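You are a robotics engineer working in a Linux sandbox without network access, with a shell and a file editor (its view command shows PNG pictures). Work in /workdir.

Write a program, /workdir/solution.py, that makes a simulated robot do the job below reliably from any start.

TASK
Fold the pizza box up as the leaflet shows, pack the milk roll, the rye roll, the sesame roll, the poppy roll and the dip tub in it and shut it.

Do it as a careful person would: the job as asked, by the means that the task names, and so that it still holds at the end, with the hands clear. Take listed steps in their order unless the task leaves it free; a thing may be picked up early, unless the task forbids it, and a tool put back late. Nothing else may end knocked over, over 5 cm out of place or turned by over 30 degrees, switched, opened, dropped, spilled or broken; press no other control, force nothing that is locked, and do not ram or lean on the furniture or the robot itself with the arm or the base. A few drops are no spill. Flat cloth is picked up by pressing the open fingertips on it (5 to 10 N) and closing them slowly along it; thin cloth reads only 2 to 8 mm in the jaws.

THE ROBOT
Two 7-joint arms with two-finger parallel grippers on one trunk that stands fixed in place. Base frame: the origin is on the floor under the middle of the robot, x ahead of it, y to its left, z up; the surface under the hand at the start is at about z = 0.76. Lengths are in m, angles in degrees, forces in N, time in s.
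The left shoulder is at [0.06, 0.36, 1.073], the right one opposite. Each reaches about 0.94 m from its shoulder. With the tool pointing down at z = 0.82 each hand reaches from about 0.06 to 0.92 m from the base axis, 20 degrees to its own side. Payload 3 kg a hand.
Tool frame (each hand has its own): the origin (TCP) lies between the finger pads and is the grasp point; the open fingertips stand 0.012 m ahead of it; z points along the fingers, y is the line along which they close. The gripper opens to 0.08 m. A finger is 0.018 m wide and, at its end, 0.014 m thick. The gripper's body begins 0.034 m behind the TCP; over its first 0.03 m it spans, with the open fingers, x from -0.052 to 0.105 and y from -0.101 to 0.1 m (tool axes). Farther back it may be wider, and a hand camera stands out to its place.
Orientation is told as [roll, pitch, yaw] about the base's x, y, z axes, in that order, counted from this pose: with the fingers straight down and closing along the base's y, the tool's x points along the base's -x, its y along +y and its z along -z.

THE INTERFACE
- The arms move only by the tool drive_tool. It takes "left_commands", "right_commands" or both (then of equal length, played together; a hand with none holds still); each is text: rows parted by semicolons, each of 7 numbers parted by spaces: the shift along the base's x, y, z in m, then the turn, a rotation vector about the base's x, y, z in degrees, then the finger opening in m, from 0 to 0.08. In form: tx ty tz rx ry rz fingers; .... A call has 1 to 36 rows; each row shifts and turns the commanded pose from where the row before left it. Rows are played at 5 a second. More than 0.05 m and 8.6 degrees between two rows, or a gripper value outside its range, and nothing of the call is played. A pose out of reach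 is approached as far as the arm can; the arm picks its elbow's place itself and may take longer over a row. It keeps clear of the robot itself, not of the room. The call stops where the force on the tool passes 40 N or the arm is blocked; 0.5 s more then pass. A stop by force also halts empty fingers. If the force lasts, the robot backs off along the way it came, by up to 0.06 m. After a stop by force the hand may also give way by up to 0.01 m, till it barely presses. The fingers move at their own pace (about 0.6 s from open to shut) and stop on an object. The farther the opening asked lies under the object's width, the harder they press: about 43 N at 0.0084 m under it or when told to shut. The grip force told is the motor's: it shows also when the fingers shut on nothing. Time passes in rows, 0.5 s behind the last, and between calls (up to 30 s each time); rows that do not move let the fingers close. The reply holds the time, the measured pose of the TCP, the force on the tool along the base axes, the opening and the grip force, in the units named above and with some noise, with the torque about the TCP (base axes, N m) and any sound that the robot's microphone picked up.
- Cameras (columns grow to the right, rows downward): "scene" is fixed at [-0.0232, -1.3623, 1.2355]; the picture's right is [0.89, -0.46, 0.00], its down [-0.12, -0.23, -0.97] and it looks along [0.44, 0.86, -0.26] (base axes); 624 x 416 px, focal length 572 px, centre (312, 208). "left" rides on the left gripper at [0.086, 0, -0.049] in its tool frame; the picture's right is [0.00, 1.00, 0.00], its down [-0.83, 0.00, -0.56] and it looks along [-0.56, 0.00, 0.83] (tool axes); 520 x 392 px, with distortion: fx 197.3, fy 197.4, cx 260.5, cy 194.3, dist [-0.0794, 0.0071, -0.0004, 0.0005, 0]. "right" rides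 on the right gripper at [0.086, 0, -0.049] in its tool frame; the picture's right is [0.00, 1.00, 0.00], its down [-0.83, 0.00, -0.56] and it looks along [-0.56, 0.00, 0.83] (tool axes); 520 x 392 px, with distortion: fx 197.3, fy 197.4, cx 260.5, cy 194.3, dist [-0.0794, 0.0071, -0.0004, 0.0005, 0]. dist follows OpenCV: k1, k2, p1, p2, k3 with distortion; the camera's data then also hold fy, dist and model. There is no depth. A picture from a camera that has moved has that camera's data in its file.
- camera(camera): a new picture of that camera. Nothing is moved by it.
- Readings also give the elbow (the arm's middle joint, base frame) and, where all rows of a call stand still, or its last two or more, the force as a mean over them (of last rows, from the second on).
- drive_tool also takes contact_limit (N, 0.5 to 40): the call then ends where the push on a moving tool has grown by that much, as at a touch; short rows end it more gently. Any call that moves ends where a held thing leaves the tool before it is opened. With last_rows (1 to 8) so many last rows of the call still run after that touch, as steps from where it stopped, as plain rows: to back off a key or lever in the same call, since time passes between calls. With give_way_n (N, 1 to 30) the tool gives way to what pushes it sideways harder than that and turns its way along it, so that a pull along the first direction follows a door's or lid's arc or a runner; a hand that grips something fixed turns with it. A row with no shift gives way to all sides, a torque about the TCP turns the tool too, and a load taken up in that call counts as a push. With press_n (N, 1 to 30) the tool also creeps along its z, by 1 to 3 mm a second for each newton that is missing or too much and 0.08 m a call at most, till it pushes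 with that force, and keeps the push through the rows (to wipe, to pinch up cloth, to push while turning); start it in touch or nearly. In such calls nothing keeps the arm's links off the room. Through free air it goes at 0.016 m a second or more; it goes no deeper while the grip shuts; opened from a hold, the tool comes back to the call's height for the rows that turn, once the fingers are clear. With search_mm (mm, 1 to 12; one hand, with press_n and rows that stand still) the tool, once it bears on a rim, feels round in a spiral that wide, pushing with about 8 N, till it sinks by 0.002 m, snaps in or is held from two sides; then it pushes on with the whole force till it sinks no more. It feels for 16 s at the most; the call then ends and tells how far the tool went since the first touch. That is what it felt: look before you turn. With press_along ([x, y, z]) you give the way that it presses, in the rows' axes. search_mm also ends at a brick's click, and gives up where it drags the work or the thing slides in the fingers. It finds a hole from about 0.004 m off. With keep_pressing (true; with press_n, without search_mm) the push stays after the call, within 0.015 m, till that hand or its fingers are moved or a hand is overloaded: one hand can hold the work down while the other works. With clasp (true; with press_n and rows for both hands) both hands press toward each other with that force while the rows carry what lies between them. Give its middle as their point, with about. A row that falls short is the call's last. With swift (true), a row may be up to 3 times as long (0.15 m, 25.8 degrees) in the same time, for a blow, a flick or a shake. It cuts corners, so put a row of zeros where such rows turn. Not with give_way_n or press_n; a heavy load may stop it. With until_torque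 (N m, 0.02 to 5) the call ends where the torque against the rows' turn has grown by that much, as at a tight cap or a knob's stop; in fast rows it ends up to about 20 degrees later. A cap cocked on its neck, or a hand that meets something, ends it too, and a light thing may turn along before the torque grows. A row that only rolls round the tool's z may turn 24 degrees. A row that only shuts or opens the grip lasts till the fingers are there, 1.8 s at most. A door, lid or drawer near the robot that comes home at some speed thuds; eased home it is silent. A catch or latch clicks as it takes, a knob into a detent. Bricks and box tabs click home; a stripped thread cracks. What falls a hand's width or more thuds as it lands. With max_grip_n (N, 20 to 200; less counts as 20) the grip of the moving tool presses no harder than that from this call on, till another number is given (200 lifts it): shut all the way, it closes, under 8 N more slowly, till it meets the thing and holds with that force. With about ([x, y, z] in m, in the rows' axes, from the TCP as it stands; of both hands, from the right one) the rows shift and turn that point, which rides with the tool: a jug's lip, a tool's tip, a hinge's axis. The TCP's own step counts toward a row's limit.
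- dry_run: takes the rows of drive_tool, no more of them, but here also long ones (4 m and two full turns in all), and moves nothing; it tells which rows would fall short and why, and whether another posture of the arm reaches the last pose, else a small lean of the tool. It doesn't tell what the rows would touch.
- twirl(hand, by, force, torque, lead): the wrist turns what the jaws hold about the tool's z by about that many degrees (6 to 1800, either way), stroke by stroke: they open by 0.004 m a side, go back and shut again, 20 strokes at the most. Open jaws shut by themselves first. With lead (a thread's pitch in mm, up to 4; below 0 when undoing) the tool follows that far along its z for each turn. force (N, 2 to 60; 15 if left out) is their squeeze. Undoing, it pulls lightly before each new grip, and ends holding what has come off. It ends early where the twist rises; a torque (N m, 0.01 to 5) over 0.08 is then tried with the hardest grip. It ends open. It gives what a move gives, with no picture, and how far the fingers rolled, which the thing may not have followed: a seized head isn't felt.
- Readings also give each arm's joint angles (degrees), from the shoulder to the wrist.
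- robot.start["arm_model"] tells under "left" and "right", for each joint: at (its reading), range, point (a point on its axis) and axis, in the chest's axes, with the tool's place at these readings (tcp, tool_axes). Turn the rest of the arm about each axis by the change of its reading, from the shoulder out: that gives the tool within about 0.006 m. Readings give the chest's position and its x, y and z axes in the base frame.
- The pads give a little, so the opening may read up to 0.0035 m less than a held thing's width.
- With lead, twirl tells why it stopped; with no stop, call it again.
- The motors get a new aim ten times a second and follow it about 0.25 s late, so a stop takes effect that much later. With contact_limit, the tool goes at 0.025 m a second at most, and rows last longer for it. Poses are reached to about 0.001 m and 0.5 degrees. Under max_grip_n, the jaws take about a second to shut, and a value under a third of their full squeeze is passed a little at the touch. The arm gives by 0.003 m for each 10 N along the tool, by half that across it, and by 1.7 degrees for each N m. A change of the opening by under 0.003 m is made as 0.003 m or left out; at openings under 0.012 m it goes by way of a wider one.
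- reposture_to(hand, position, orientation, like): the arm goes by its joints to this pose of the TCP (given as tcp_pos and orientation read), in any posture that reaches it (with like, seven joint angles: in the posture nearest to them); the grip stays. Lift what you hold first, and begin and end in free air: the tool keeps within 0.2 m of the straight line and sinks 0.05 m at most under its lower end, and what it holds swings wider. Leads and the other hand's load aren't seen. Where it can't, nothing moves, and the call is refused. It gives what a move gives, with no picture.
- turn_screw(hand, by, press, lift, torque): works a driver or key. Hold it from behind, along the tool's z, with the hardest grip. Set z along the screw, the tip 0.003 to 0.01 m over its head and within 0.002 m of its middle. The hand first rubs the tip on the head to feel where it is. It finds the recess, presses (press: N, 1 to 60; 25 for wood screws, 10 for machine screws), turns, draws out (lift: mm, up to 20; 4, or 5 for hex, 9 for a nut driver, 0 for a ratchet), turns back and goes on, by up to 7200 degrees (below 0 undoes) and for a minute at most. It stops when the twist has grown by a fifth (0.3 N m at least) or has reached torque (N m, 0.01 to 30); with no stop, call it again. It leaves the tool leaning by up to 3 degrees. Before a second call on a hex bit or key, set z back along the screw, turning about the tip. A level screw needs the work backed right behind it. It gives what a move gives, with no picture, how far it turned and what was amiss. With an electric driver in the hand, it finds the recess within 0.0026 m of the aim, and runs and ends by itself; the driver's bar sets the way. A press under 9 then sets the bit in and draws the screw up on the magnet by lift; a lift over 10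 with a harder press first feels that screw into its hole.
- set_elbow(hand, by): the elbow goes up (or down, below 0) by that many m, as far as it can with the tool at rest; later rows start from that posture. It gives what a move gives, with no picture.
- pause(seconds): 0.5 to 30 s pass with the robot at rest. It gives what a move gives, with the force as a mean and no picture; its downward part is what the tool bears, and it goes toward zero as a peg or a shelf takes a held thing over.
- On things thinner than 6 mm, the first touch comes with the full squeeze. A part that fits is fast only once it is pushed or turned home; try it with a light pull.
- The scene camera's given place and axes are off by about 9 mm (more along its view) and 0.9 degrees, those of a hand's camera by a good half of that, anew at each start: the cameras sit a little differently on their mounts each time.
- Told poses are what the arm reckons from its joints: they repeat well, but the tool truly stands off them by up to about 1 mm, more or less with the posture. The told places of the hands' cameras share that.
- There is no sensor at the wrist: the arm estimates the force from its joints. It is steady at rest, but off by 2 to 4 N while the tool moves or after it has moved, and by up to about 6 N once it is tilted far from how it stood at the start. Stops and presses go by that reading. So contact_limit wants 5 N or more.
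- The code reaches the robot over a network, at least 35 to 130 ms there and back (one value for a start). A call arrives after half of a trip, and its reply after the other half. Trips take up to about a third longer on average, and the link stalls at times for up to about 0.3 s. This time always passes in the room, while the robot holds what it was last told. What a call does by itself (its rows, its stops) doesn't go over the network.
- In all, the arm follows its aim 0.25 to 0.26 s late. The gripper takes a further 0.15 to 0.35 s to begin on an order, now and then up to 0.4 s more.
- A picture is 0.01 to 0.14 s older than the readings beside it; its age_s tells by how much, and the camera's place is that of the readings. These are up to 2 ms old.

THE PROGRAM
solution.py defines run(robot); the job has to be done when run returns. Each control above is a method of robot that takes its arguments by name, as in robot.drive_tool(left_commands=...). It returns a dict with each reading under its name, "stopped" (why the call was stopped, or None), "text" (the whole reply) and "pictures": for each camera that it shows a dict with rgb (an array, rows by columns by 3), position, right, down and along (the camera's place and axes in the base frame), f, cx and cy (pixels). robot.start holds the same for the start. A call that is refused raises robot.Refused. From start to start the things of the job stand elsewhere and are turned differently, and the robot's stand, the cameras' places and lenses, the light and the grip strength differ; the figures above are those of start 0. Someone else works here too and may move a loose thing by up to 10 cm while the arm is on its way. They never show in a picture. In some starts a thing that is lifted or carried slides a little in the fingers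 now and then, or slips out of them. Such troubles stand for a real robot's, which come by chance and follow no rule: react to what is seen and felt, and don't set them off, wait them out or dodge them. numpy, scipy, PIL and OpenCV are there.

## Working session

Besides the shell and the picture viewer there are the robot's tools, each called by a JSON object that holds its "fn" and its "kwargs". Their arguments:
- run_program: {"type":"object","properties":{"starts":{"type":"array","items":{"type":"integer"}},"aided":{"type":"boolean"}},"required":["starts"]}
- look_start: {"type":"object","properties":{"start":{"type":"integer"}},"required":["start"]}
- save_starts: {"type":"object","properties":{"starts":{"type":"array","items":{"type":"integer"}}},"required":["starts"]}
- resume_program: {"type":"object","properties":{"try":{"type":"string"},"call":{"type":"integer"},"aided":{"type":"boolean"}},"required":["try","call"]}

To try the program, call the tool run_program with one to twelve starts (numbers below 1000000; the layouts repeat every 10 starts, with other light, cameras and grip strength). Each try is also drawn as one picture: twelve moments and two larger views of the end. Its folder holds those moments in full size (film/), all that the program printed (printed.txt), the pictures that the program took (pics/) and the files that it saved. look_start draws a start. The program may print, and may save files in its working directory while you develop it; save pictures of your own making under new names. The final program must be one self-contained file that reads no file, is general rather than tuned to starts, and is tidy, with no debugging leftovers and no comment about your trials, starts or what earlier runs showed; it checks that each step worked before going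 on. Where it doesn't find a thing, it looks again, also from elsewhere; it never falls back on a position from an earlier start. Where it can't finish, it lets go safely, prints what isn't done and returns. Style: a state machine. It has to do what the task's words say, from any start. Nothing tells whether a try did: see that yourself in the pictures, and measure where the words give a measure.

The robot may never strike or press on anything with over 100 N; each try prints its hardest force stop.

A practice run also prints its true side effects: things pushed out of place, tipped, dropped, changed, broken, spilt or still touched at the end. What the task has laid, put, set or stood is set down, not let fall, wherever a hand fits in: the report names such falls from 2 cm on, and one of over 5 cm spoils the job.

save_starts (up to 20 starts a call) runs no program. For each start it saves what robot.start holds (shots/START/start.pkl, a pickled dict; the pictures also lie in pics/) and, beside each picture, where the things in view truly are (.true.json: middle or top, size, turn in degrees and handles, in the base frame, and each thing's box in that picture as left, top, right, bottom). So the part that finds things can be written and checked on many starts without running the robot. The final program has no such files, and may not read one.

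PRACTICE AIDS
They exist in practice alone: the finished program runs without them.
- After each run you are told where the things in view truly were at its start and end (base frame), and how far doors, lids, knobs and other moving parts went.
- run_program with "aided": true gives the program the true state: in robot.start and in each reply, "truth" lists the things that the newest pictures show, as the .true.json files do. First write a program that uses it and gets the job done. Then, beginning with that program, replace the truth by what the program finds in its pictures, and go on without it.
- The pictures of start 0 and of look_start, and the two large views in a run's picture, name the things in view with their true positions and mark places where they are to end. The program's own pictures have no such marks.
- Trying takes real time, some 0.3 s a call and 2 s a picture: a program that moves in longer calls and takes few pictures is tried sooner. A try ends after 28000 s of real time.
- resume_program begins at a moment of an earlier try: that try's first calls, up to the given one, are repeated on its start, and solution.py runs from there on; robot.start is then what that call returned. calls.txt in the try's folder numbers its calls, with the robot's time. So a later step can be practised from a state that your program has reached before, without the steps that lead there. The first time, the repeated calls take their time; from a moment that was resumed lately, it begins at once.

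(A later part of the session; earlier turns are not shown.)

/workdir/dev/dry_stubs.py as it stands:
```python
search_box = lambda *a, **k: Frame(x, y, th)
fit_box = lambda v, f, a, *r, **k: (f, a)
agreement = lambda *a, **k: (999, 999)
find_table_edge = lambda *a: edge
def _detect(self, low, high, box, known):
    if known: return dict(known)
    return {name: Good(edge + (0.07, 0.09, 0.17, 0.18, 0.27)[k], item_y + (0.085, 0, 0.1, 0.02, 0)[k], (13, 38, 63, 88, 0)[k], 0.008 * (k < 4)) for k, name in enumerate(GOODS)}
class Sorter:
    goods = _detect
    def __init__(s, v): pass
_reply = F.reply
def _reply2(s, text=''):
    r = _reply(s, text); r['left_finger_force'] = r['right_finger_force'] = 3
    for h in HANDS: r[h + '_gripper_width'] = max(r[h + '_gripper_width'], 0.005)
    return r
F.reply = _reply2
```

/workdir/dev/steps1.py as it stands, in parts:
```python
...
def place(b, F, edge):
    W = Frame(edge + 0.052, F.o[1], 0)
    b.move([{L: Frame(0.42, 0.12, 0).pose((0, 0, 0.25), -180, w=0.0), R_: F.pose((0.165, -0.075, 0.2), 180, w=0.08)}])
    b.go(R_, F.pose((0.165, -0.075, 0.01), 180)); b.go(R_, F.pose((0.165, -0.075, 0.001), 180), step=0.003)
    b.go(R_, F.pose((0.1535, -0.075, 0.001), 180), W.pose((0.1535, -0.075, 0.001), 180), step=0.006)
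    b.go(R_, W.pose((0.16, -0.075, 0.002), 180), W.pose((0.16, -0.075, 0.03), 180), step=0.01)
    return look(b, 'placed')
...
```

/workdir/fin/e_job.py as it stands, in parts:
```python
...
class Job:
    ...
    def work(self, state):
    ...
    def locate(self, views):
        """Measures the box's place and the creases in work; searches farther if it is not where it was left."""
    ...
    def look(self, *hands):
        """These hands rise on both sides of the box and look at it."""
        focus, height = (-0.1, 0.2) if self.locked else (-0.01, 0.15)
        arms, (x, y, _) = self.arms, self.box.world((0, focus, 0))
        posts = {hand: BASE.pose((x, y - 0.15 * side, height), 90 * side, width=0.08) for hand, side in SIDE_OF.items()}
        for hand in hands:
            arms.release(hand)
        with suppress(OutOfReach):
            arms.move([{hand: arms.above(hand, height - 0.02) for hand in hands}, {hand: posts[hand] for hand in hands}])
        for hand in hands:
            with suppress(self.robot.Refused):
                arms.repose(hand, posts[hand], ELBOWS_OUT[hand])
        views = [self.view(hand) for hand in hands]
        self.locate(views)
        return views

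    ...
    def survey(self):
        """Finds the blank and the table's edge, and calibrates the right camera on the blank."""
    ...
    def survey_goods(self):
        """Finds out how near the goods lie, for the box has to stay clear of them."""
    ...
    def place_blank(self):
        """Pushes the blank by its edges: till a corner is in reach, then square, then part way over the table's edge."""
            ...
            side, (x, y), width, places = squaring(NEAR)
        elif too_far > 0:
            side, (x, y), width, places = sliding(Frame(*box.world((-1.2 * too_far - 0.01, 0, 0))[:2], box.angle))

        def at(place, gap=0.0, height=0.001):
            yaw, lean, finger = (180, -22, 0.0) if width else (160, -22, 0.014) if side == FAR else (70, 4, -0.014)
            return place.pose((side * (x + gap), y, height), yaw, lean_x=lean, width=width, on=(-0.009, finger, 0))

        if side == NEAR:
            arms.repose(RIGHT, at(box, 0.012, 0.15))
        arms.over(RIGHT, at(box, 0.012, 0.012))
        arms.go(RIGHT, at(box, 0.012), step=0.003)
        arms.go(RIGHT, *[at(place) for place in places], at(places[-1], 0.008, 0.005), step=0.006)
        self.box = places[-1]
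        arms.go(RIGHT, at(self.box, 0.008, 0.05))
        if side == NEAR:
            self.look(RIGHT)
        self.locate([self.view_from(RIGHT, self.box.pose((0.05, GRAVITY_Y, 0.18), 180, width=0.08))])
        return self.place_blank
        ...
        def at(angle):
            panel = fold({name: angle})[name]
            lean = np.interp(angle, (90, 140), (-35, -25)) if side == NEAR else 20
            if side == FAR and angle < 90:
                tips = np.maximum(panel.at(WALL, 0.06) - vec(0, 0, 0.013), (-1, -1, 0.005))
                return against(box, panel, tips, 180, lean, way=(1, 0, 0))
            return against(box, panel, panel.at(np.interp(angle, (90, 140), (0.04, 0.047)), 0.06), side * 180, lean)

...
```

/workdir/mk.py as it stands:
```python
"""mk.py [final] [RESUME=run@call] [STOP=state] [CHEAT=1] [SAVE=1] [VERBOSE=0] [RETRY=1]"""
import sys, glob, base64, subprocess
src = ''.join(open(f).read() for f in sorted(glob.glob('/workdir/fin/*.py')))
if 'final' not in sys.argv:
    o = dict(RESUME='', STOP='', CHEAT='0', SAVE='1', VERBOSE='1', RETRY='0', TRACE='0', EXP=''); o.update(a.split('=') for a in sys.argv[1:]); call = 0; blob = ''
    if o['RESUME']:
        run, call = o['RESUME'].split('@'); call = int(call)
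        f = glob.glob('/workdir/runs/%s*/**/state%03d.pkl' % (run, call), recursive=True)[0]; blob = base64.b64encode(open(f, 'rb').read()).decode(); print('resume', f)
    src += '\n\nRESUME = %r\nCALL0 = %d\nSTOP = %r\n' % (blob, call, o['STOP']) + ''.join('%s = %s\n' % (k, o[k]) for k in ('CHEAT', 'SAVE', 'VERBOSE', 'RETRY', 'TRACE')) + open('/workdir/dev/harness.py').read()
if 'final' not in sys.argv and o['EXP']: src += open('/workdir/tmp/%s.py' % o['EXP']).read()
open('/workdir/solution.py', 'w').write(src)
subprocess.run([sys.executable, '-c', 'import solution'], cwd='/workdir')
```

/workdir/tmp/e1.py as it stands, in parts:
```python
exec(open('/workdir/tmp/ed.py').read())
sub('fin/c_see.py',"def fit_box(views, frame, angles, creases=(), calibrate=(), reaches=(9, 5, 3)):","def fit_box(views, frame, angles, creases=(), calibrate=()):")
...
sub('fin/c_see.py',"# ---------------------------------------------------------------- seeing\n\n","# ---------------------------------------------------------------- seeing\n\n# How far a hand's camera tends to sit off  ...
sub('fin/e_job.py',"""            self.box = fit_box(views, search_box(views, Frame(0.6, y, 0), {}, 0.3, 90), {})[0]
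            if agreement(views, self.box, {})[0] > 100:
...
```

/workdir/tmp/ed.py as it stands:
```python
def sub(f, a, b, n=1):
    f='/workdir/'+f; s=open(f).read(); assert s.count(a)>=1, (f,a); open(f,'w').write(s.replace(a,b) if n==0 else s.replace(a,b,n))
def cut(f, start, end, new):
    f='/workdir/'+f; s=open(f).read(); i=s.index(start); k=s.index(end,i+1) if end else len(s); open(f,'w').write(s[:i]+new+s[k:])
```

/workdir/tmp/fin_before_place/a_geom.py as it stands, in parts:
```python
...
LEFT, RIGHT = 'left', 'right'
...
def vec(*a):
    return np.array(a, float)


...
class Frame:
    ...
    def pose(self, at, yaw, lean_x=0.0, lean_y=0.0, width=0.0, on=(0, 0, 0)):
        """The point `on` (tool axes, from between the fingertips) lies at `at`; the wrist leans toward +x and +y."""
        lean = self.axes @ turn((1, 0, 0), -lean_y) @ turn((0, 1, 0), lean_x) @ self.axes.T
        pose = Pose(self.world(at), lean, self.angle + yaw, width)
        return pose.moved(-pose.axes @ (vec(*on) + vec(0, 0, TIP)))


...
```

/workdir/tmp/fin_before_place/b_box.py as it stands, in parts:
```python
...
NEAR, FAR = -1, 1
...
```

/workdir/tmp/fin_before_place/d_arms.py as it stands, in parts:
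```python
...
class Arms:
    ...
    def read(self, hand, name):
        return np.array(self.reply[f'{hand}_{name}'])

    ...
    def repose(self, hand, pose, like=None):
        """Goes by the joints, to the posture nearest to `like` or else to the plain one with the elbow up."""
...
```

```bash
cd /workdir && python - <<'E'
exec(open('/workdir/tmp/ed.py').read())
sub('fin/e_job.py',"""            yaw, lean, finger = (180, -22, 0.0) if width else (160, -22, 0.014) if side == FAR else (70, 4, -0.014)
            return place.pose((side * (x + gap), y, height), yaw, lean_x=lean, width=width, on=(-0.009, finger, 0))

        if side == NEAR:
            arms.repose(RIGHT, at(box, 0.012, 0.15))
""","""            return place.pose((side * (x + gap), y, height), 180 if width else 160, lean_x=-22 if side == FAR else 4,
                              width=width, on=side * vec(-0.009, 0.0 if width else 0.014, 0))

""")
sub('fin/e_job.py',"""        if side == NEAR:
            self.look(RIGHT)
        self.locate(""","""        self.locate(""")
E
cat > tmp/x15.py <<'E'

def exp(job):
    """Forces the near-corner push once by pretending that the table ends farther out."""
    job.survey(); job.survey_goods(); edge = job.edge
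    job.edge = job.box.x - 0.02
    job.place_blank(); job.edge = edge
    job.work(job.place_blank)
E
python mk.py EXP=x15 STOP=start_far_side VERBOSE=0 RETRY=0
```

```text
(no output)
```

{"fn": "run_program", "kwargs": {"starts": [1041,1049,1046], "aided": true}}

```text
start 1041: the program ran to its end; ended at 52 s after 30 calls; force stops 0; side effects: none; picture: runs/098_start1041/film.png
truly, at the start (base frame, m): pizza box middle [0.627, -0.153, 0.761], turned 165.0 degrees; milk roll middle [0.487, 0.222, 0.782], turned -90.0 degrees; pizza box inside top [0.627, -0.155, 0.763], turned 165.0 degrees; rye roll middle [0.487, 0.138, 0.781], turned -65.0 degrees; sesame roll middle [0.573, 0.222, 0.781], turned -40.0 degrees; poppy roll middle [0.573, 0.138, 0.781], turned -15.0 degrees; dip tub middle [0.671, 0.11, 0.773], turned -81.0 degrees; pizza box back wall middle [0.596, -0.273, 0.761], turned to -0.0 degrees (shut 90.0, open 0.0); pizza box left side middle [0.741, -0.183, 0.761], turned to 0.0 degrees (shut 90.0, open 0.0); pizza box left back ear middle [0.711, -0.302, 0.761], turned to 0.0 degrees (shut 90.0, open 0.0); pizza box right side middle [0.513, -0.124, 0.761], turned to 0.0 degrees (shut 90.0, open 0.0); pizza box right back ear middle [0.482, -0.242, 0.761], turned to 0.0 degrees (shut 90.0, open 0.0); pizza box lid middle [0.567, -0.387, 0.761], turned to 0.0 degrees (shut 90.0, open 0.0); pizza box front wall middle [0.658, -0.034, 0.761], turned to -0.0 degrees (shut 90.0, open 0.0); pizza box left lid wing middle [0.67, -0.417, 0.761], turned to 0.0 degrees (shut 90.0, open 0.0); pizza box left front ear middle [0.772, -0.064, 0.761], turned to -0.0 degrees (shut 90.0, open 0.0)
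truly, at the end (base frame, m): pizza box middle [0.446, -0.149, 0.762], turned -180.0 degrees; milk roll middle [0.487, 0.222, 0.782], turned -90.0 degrees; pizza box inside top [0.446, -0.151, 0.763], turned -180.0 degrees; rye roll middle [0.487, 0.138, 0.781], turned -65.0 degrees; sesame roll middle [0.573, 0.222, 0.781], turned -40.0 degrees; poppy roll middle [0.573, 0.138, 0.781], turned -15.0 degrees; dip tub middle [0.671, 0.11, 0.773], turned -81.0 degrees; pizza box back wall middle [0.447, -0.273, 0.762], turned to -0.0 degrees (shut 90.0, open 0.0); pizza box left back ear middle [0.565, -0.271, 0.762], turned to 0.0 degrees (shut 90.0, open 0.0); pizza box left side middle [0.564, -0.148, 0.762], turned to -0.1 degrees (shut 90.0, open 0.0); pizza box right back ear middle [0.329, -0.273, 0.761], turned to 0.0 degrees (shut 90.0, open 0.0); pizza box lid middle [0.448, -0.391, 0.762], turned to 0.0 degrees (shut 90.0, open 0.0); pizza box left lid wing middle [0.556, -0.393, 0.762], turned to 0.0 degrees (shut 90.0, open 0.0); pizza box right side middle [0.328, -0.15, 0.761], turned to 0.0 degrees (shut 90.0, open 0.0); pizza box front wall middle [0.445, -0.026, 0.762], turned to 0.0 degrees (shut 90.0, open 0.0); pizza box left front ear middle [0.563, -0.026, 0.762], turned to 0.1 degrees (shut 90.0, open 0.0)
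truly, parts that move: pizza box back wall turns from 90 (shut) to 0 (open) degrees: -0 at the start, -0 to -0 on the way, -0 at the end; pizza box left side turns from 90 (shut) to 0 (open) degrees: 0 at the start, -0.1 to 0 on the way, -0.1 at the end; pizza box left back ear turns from 90 (shut) to 0 (open) degrees: 0 at the start, 0 to 0 on the way, 0 at the end; pizza box right side turns from 90 (shut) to 0 (open) degrees: 0 at the start, 0 to 0 on the way, 0 at the end; pizza box right back ear turns from 90 (shut) to 0 (open) degrees: 0 at the start, 0 to 0 on the way, 0 at the end; pizza box lid turns from 90 (shut) to 0 (open) degrees: 0 at the start, 0 to 0 on the way, 0 at the end; pizza box front wall turns from 90 (shut) to 0 (open) degrees: -0 at the start, -0 to -0 on the way, 0 at the end; pizza box left lid wing turns from 90 (shut) to 0 (open) degrees: 0 at the start, 0 to 0 on the way, 0 at the end

start 1049: the program ran to its end; ended at 53 s after 30 calls; force stops 0; side effects: none; picture: runs/098_start1049/film.png
truly, at the start (base frame, m): pizza box middle [0.676, -0.15, 0.761], turned -165.0 degrees; milk roll middle [0.584, 0.204, 0.782], turned -92.0 degrees; pizza box inside top [0.676, -0.152, 0.763], turned -165.0 degrees; rye roll middle [0.581, 0.12, 0.781], turned -67.0 degrees; sesame roll middle [0.67, 0.201, 0.781], turned -42.0 degrees; poppy roll middle [0.667, 0.117, 0.781], turned -17.0 degrees; dip tub middle [0.766, 0.132, 0.773], turned -91.0 degrees; bread board middle [0.626, 0.161, 0.764], turned -92.0 degrees; pizza box right side middle [0.562, -0.182, 0.761], turned to 0.0 degrees (shut 90.0, open 0.0); pizza box right front ear middle [0.529, -0.063, 0.761], turned to -0.0 degrees (shut 90.0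, open 0.0); pizza box right back ear middle [0.595, -0.3, 0.761], turned to 0.0 degrees (shut 90.0, open 0.0); pizza box front wall middle [0.643, -0.031, 0.761], turned to -0.0 degrees (shut 90.0, open 0.0); pizza box wall top middle [0.635, -0.002, 0.761], turned to -0.0 degrees (shut 90.0, open 0.0); pizza box back wall middle [0.709, -0.269, 0.761], turned to -0.0 degrees (shut 90.0, open 0.0); pizza box inner wall middle [0.627, 0.026, 0.761], turned to -0.0 degrees (shut 90.0, open 0.0); pizza box left side middle [0.79, -0.119, 0.761], turned to 0.0 degrees (shut 90.0, open 0.0)
truly, at the end (base frame, m): pizza box middle [0.544, -0.149, 0.762], turned -179.0 degrees; milk roll middle [0.584, 0.204, 0.782], turned -92.0 degrees; pizza box inside top [0.544, -0.151, 0.763], turned -179.0 degrees; rye roll middle [0.581, 0.12, 0.781], turned -67.0 degrees; sesame roll middle [0.67, 0.201, 0.781], turned -42.0 degrees; poppy roll middle [0.667, 0.117, 0.781], turned -17.0 degrees; dip tub middle [0.766, 0.132, 0.773], turned -91.0 degrees; pizza box back wall middle [0.547, -0.272, 0.762], turned to -0.0 degrees (shut 90.0, open 0.0); pizza box left back ear middle [0.665, -0.269, 0.762], turned to -0.0 degrees (shut 90.0, open 0.0); pizza box left side middle [0.663, -0.146, 0.762], turned to -0.1 degrees (shut 90.0, open 0.0); pizza box lid middle [0.55, -0.39, 0.762], turned to -0.0 degrees (shut 90.0, open 0.0); pizza box right back ear middle [0.429, -0.274, 0.761], turned to 0.0 degrees (shut 90.0, open 0.0); pizza box left lid wing middle [0.658, -0.391, 0.762], turned to 0.0 degrees (shut 90.0, open 0.0); pizza box right side middle [0.426, -0.152, 0.761], turned to -0.0 degrees (shut 90.0, open 0.0); pizza box front wall middle [0.542, -0.026, 0.762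], turned to 0.0 degrees (shut 90.0, open 0.0); pizza box left front ear middle [0.66, -0.024, 0.762], turned to 0.1 degrees (shut 90.0, open 0.0)
truly, parts that move: pizza box right side turns from 90 (shut) to 0 (open) degrees: 0 at the start, 0 to 0 on the way, -0 at the end; pizza box right front ear turns from 90 (shut) to 0 (open) degrees: -0 at the start, -0 to -0 on the way, 0 at the end; pizza box right back ear turns from 90 (shut) to 0 (open) degrees: 0 at the start, 0 to 0 on the way, 0 at the end; pizza box front wall turns from 90 (shut) to 0 (open) degrees: -0 at the start, -0 to -0 on the way, 0 at the end; pizza box wall top turns from 90 (shut) to 0 (open) degrees: -0 at the start, -0 to -0 on the way, 0 at the end; pizza box back wall turns from 90 (shut) to 0 (open) degrees: -0 at the start, -0 to -0 on the way, -0 at the end; pizza box inner wall turns from 90 (shut) to 0 (open) degrees: -0 at the start, -0 to -0 on the way, -0 at the end; pizza box left side turns from 90 (shut) to 0 (open) degrees: 0 at the start, -0.1 to 0 on the way, -0.1 at the end

start 1046: the program ran to its end; ended at 68 s after 37 calls; force stops 0; side effects: none; picture: runs/098_start1046/film.png
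truly, at the start (base frame, m): pizza box middle [0.552, -0.187, 0.761], turned 150.0 degrees; milk roll middle [0.435, 0.242, 0.782], turned -88.0 degrees; pizza box inside top [0.551, -0.189, 0.763], turned 150.0 degrees; rye roll middle [0.439, 0.158, 0.781], turned -63.0 degrees; sesame roll middle [0.521, 0.246, 0.781], turned -38.0 degrees; poppy roll middle [0.525, 0.162, 0.781], turned -13.0 degrees; dip tub middle [0.625, 0.14, 0.773], turned -90.0 degrees; pizza box leaflet middle [0.78, 0.26, 0.893], turned -75.0 degrees; pizza box back wall middle [0.491, -0.295, 0.761], turned to -0.0 degrees (shut 90.0, open 0.0); pizza box right side middle [0.449, -0.129, 0.761], turned to 0.0 degrees (shut 90.0, open 0.0); pizza box right back ear middle [0.389, -0.236, 0.761], turned to 0.0 degrees (shut 90.0, open 0.0); pizza box left side middle [0.655, -0.246, 0.761], turned to 0.0 degrees (shut 90.0, open 0.0); pizza box left back ear middle [0.595, -0.352, 0.761], turned to 0.0 degrees (shut 90.0, open 0.0); bread board middle [0.48, 0.202, 0.764], turned -88.0 degrees; pizza box front wall middle [0.613, -0.08, 0.761], turned to -0.0 degrees (shut 90.0, open 0.0); pizza box lid middle [0.433, -0.397, 0.761], turned to 0.0 degrees (shut 90.0, open 0.0)
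truly, at the end (base frame, m): pizza box middle [0.397, -0.161, 0.762], turned -180.0 degrees; milk roll middle [0.435, 0.242, 0.782], turned -88.0 degrees; pizza box inside top [0.397, -0.162, 0.763], turned -180.0 degrees; rye roll middle [0.439, 0.158, 0.781], turned -63.0 degrees; sesame roll middle [0.521, 0.246, 0.781], turned -38.0 degrees; poppy roll middle [0.525, 0.162, 0.781], turned -13.0 degrees; dip tub middle [0.625, 0.14, 0.773], turned -90.0 degrees; pizza box back wall middle [0.397, -0.284, 0.762], turned to -0.0 degrees (shut 90.0, open 0.0); pizza box left back ear middle [0.515, -0.283, 0.762], turned to 0.0 degrees (shut 90.0, open 0.0); pizza box left side middle [0.515, -0.161, 0.762], turned to -0.1 degrees (shut 90.0, open 0.0); pizza box lid middle [0.397, -0.402, 0.762], turned to 0.0 degrees (shut 90.0, open 0.0); pizza box right back ear middle [0.279, -0.283, 0.761], turned to 0.0 degrees (shut 90.0, open 0.0); pizza box left lid wing middle [0.505, -0.405, 0.762], turned to -0.0 degrees (shut 90.0, open 0.0); pizza box right side middle [0.279, -0.161, 0.761], turned to 0.0 degrees (shut 90.0, open 0.0); pizza box front wall middle [0.397, -0.037, 0.762], turned to 0.0 degrees (shut 90.0, open 0.0); pizza box left front ear middle [0.515, -0.038, 0.762], turned to 0.0 degrees (shut 90.0, open 0.0)
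truly, parts that move: pizza box back wall turns from 90 (shut) to 0 (open) degrees: -0 at the start, -0 to -0 on the way, -0 at the end; pizza box right side turns from 90 (shut) to 0 (open) degrees: 0 at the start, 0 to 0 on the way, 0 at the end; pizza box right back ear turns from 90 (shut) to 0 (open) degrees: 0 at the start, 0 to 0 on the way, 0 at the end; pizza box left side turns from 90 (shut) to 0 (open) degrees: 0 at the start, -0.1 to 0 on the way, -0.1 at the end; pizza box left back ear turns from 90 (shut) to 0 (open) degrees: 0 at the start, 0 to 0 on the way, 0 at the end; pizza box front wall turns from 90 (shut) to 0 (open) degrees: -0 at the start, -0 to -0 on the way, 0 at the end; pizza box lid turns from 90 (shut) to 0 (open) degrees: 0 at the start, 0 to 0 on the way, 0 at the end; pizza box right front ear turns from 90 (shut) to 0 (open) degrees: -0 at the start, -0 to -0 on the way, 0 at the end
   ! 18 right hand out of reach, approached as far as the arm can: row 10 (row 10: joint 2, 4 at its end (1 is at the shoulder); short by 0.031 m and 4.0 degrees)
   FAILED out of reach
```

```bash
cd /workdir && for s in 1041 1049 1046; do echo == $s; grep -v see runs/098_start$s/log.txt | cut -c1-170 | head -16; done
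```

```text
== 1041
@0 survey
   look 14 (0.627 -0.153 -14.7) err 0.1 0.3 0.1 1052/1064 | 
@14 survey_goods
@17 place_blank
   look 23 (0.653 -0.152 -2.0) err -0.2 -0.3 -0.0 136/136 | 
@23 place_blank
   look 30 (0.446 -0.149 0.3) err -0.6 0.3 0.1 137/137 | 
@30 place_blank
@30 start_far_side
== 1049
@0 survey
   look 14 (0.676 -0.150 15.2) err -0.5 -0.9 0.3 1094/1113 | 
@14 survey_goods
@17 place_blank
   look 23 (0.740 -0.144 2.9) err -0.4 -2.0 -0.2 155/155 | 
@23 place_blank
   look 30 (0.544 -0.149 1.2) err -0.6 -1.1 -0.1 137/137 | 
@30 place_blank
@30 start_far_side
== 1046
@0 survey
   look 14 (0.552 -0.187 -29.7) err -0.4 -1.1 0.2 973/1070 | 
@14 survey_goods
@17 place_blank
   ! 18 right hand out of reach, approached as far as the arm can: row 10 (row 10: joint 2, 4 at its end (1 is at the shoulder); short by 0.031 m and 4.0 degrees)
   FAILED out of reach
@18 place_blank
   look 25 (0.430 -0.160 -5.0) err -1.7 0.8 -0.1 144/144 | 
@25 place_blank
   look 31 (0.408 -0.160 -0.8) err -1.9 0.1 -0.1 140/140 | 
@31 place_blank
   look 37 (0.397 -0.161 0.0) err -1.6 0.2 -0.0 137/137 | 
@37 place_blank
@37 start_far_side
```

```bash
cd /workdir && python dev/dry.py 0123456789 | grep -v "^time\|inner_wall\|lock_tabs\|^flap" ; python mk.py RETRY=1 VERBOSE=0
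```

```text
== layout 0
== layout 1
== layout 2
== layout 3
== layout 4
== layout 5
== layout 6
== layout 7
== layout 8
== layout 9
```

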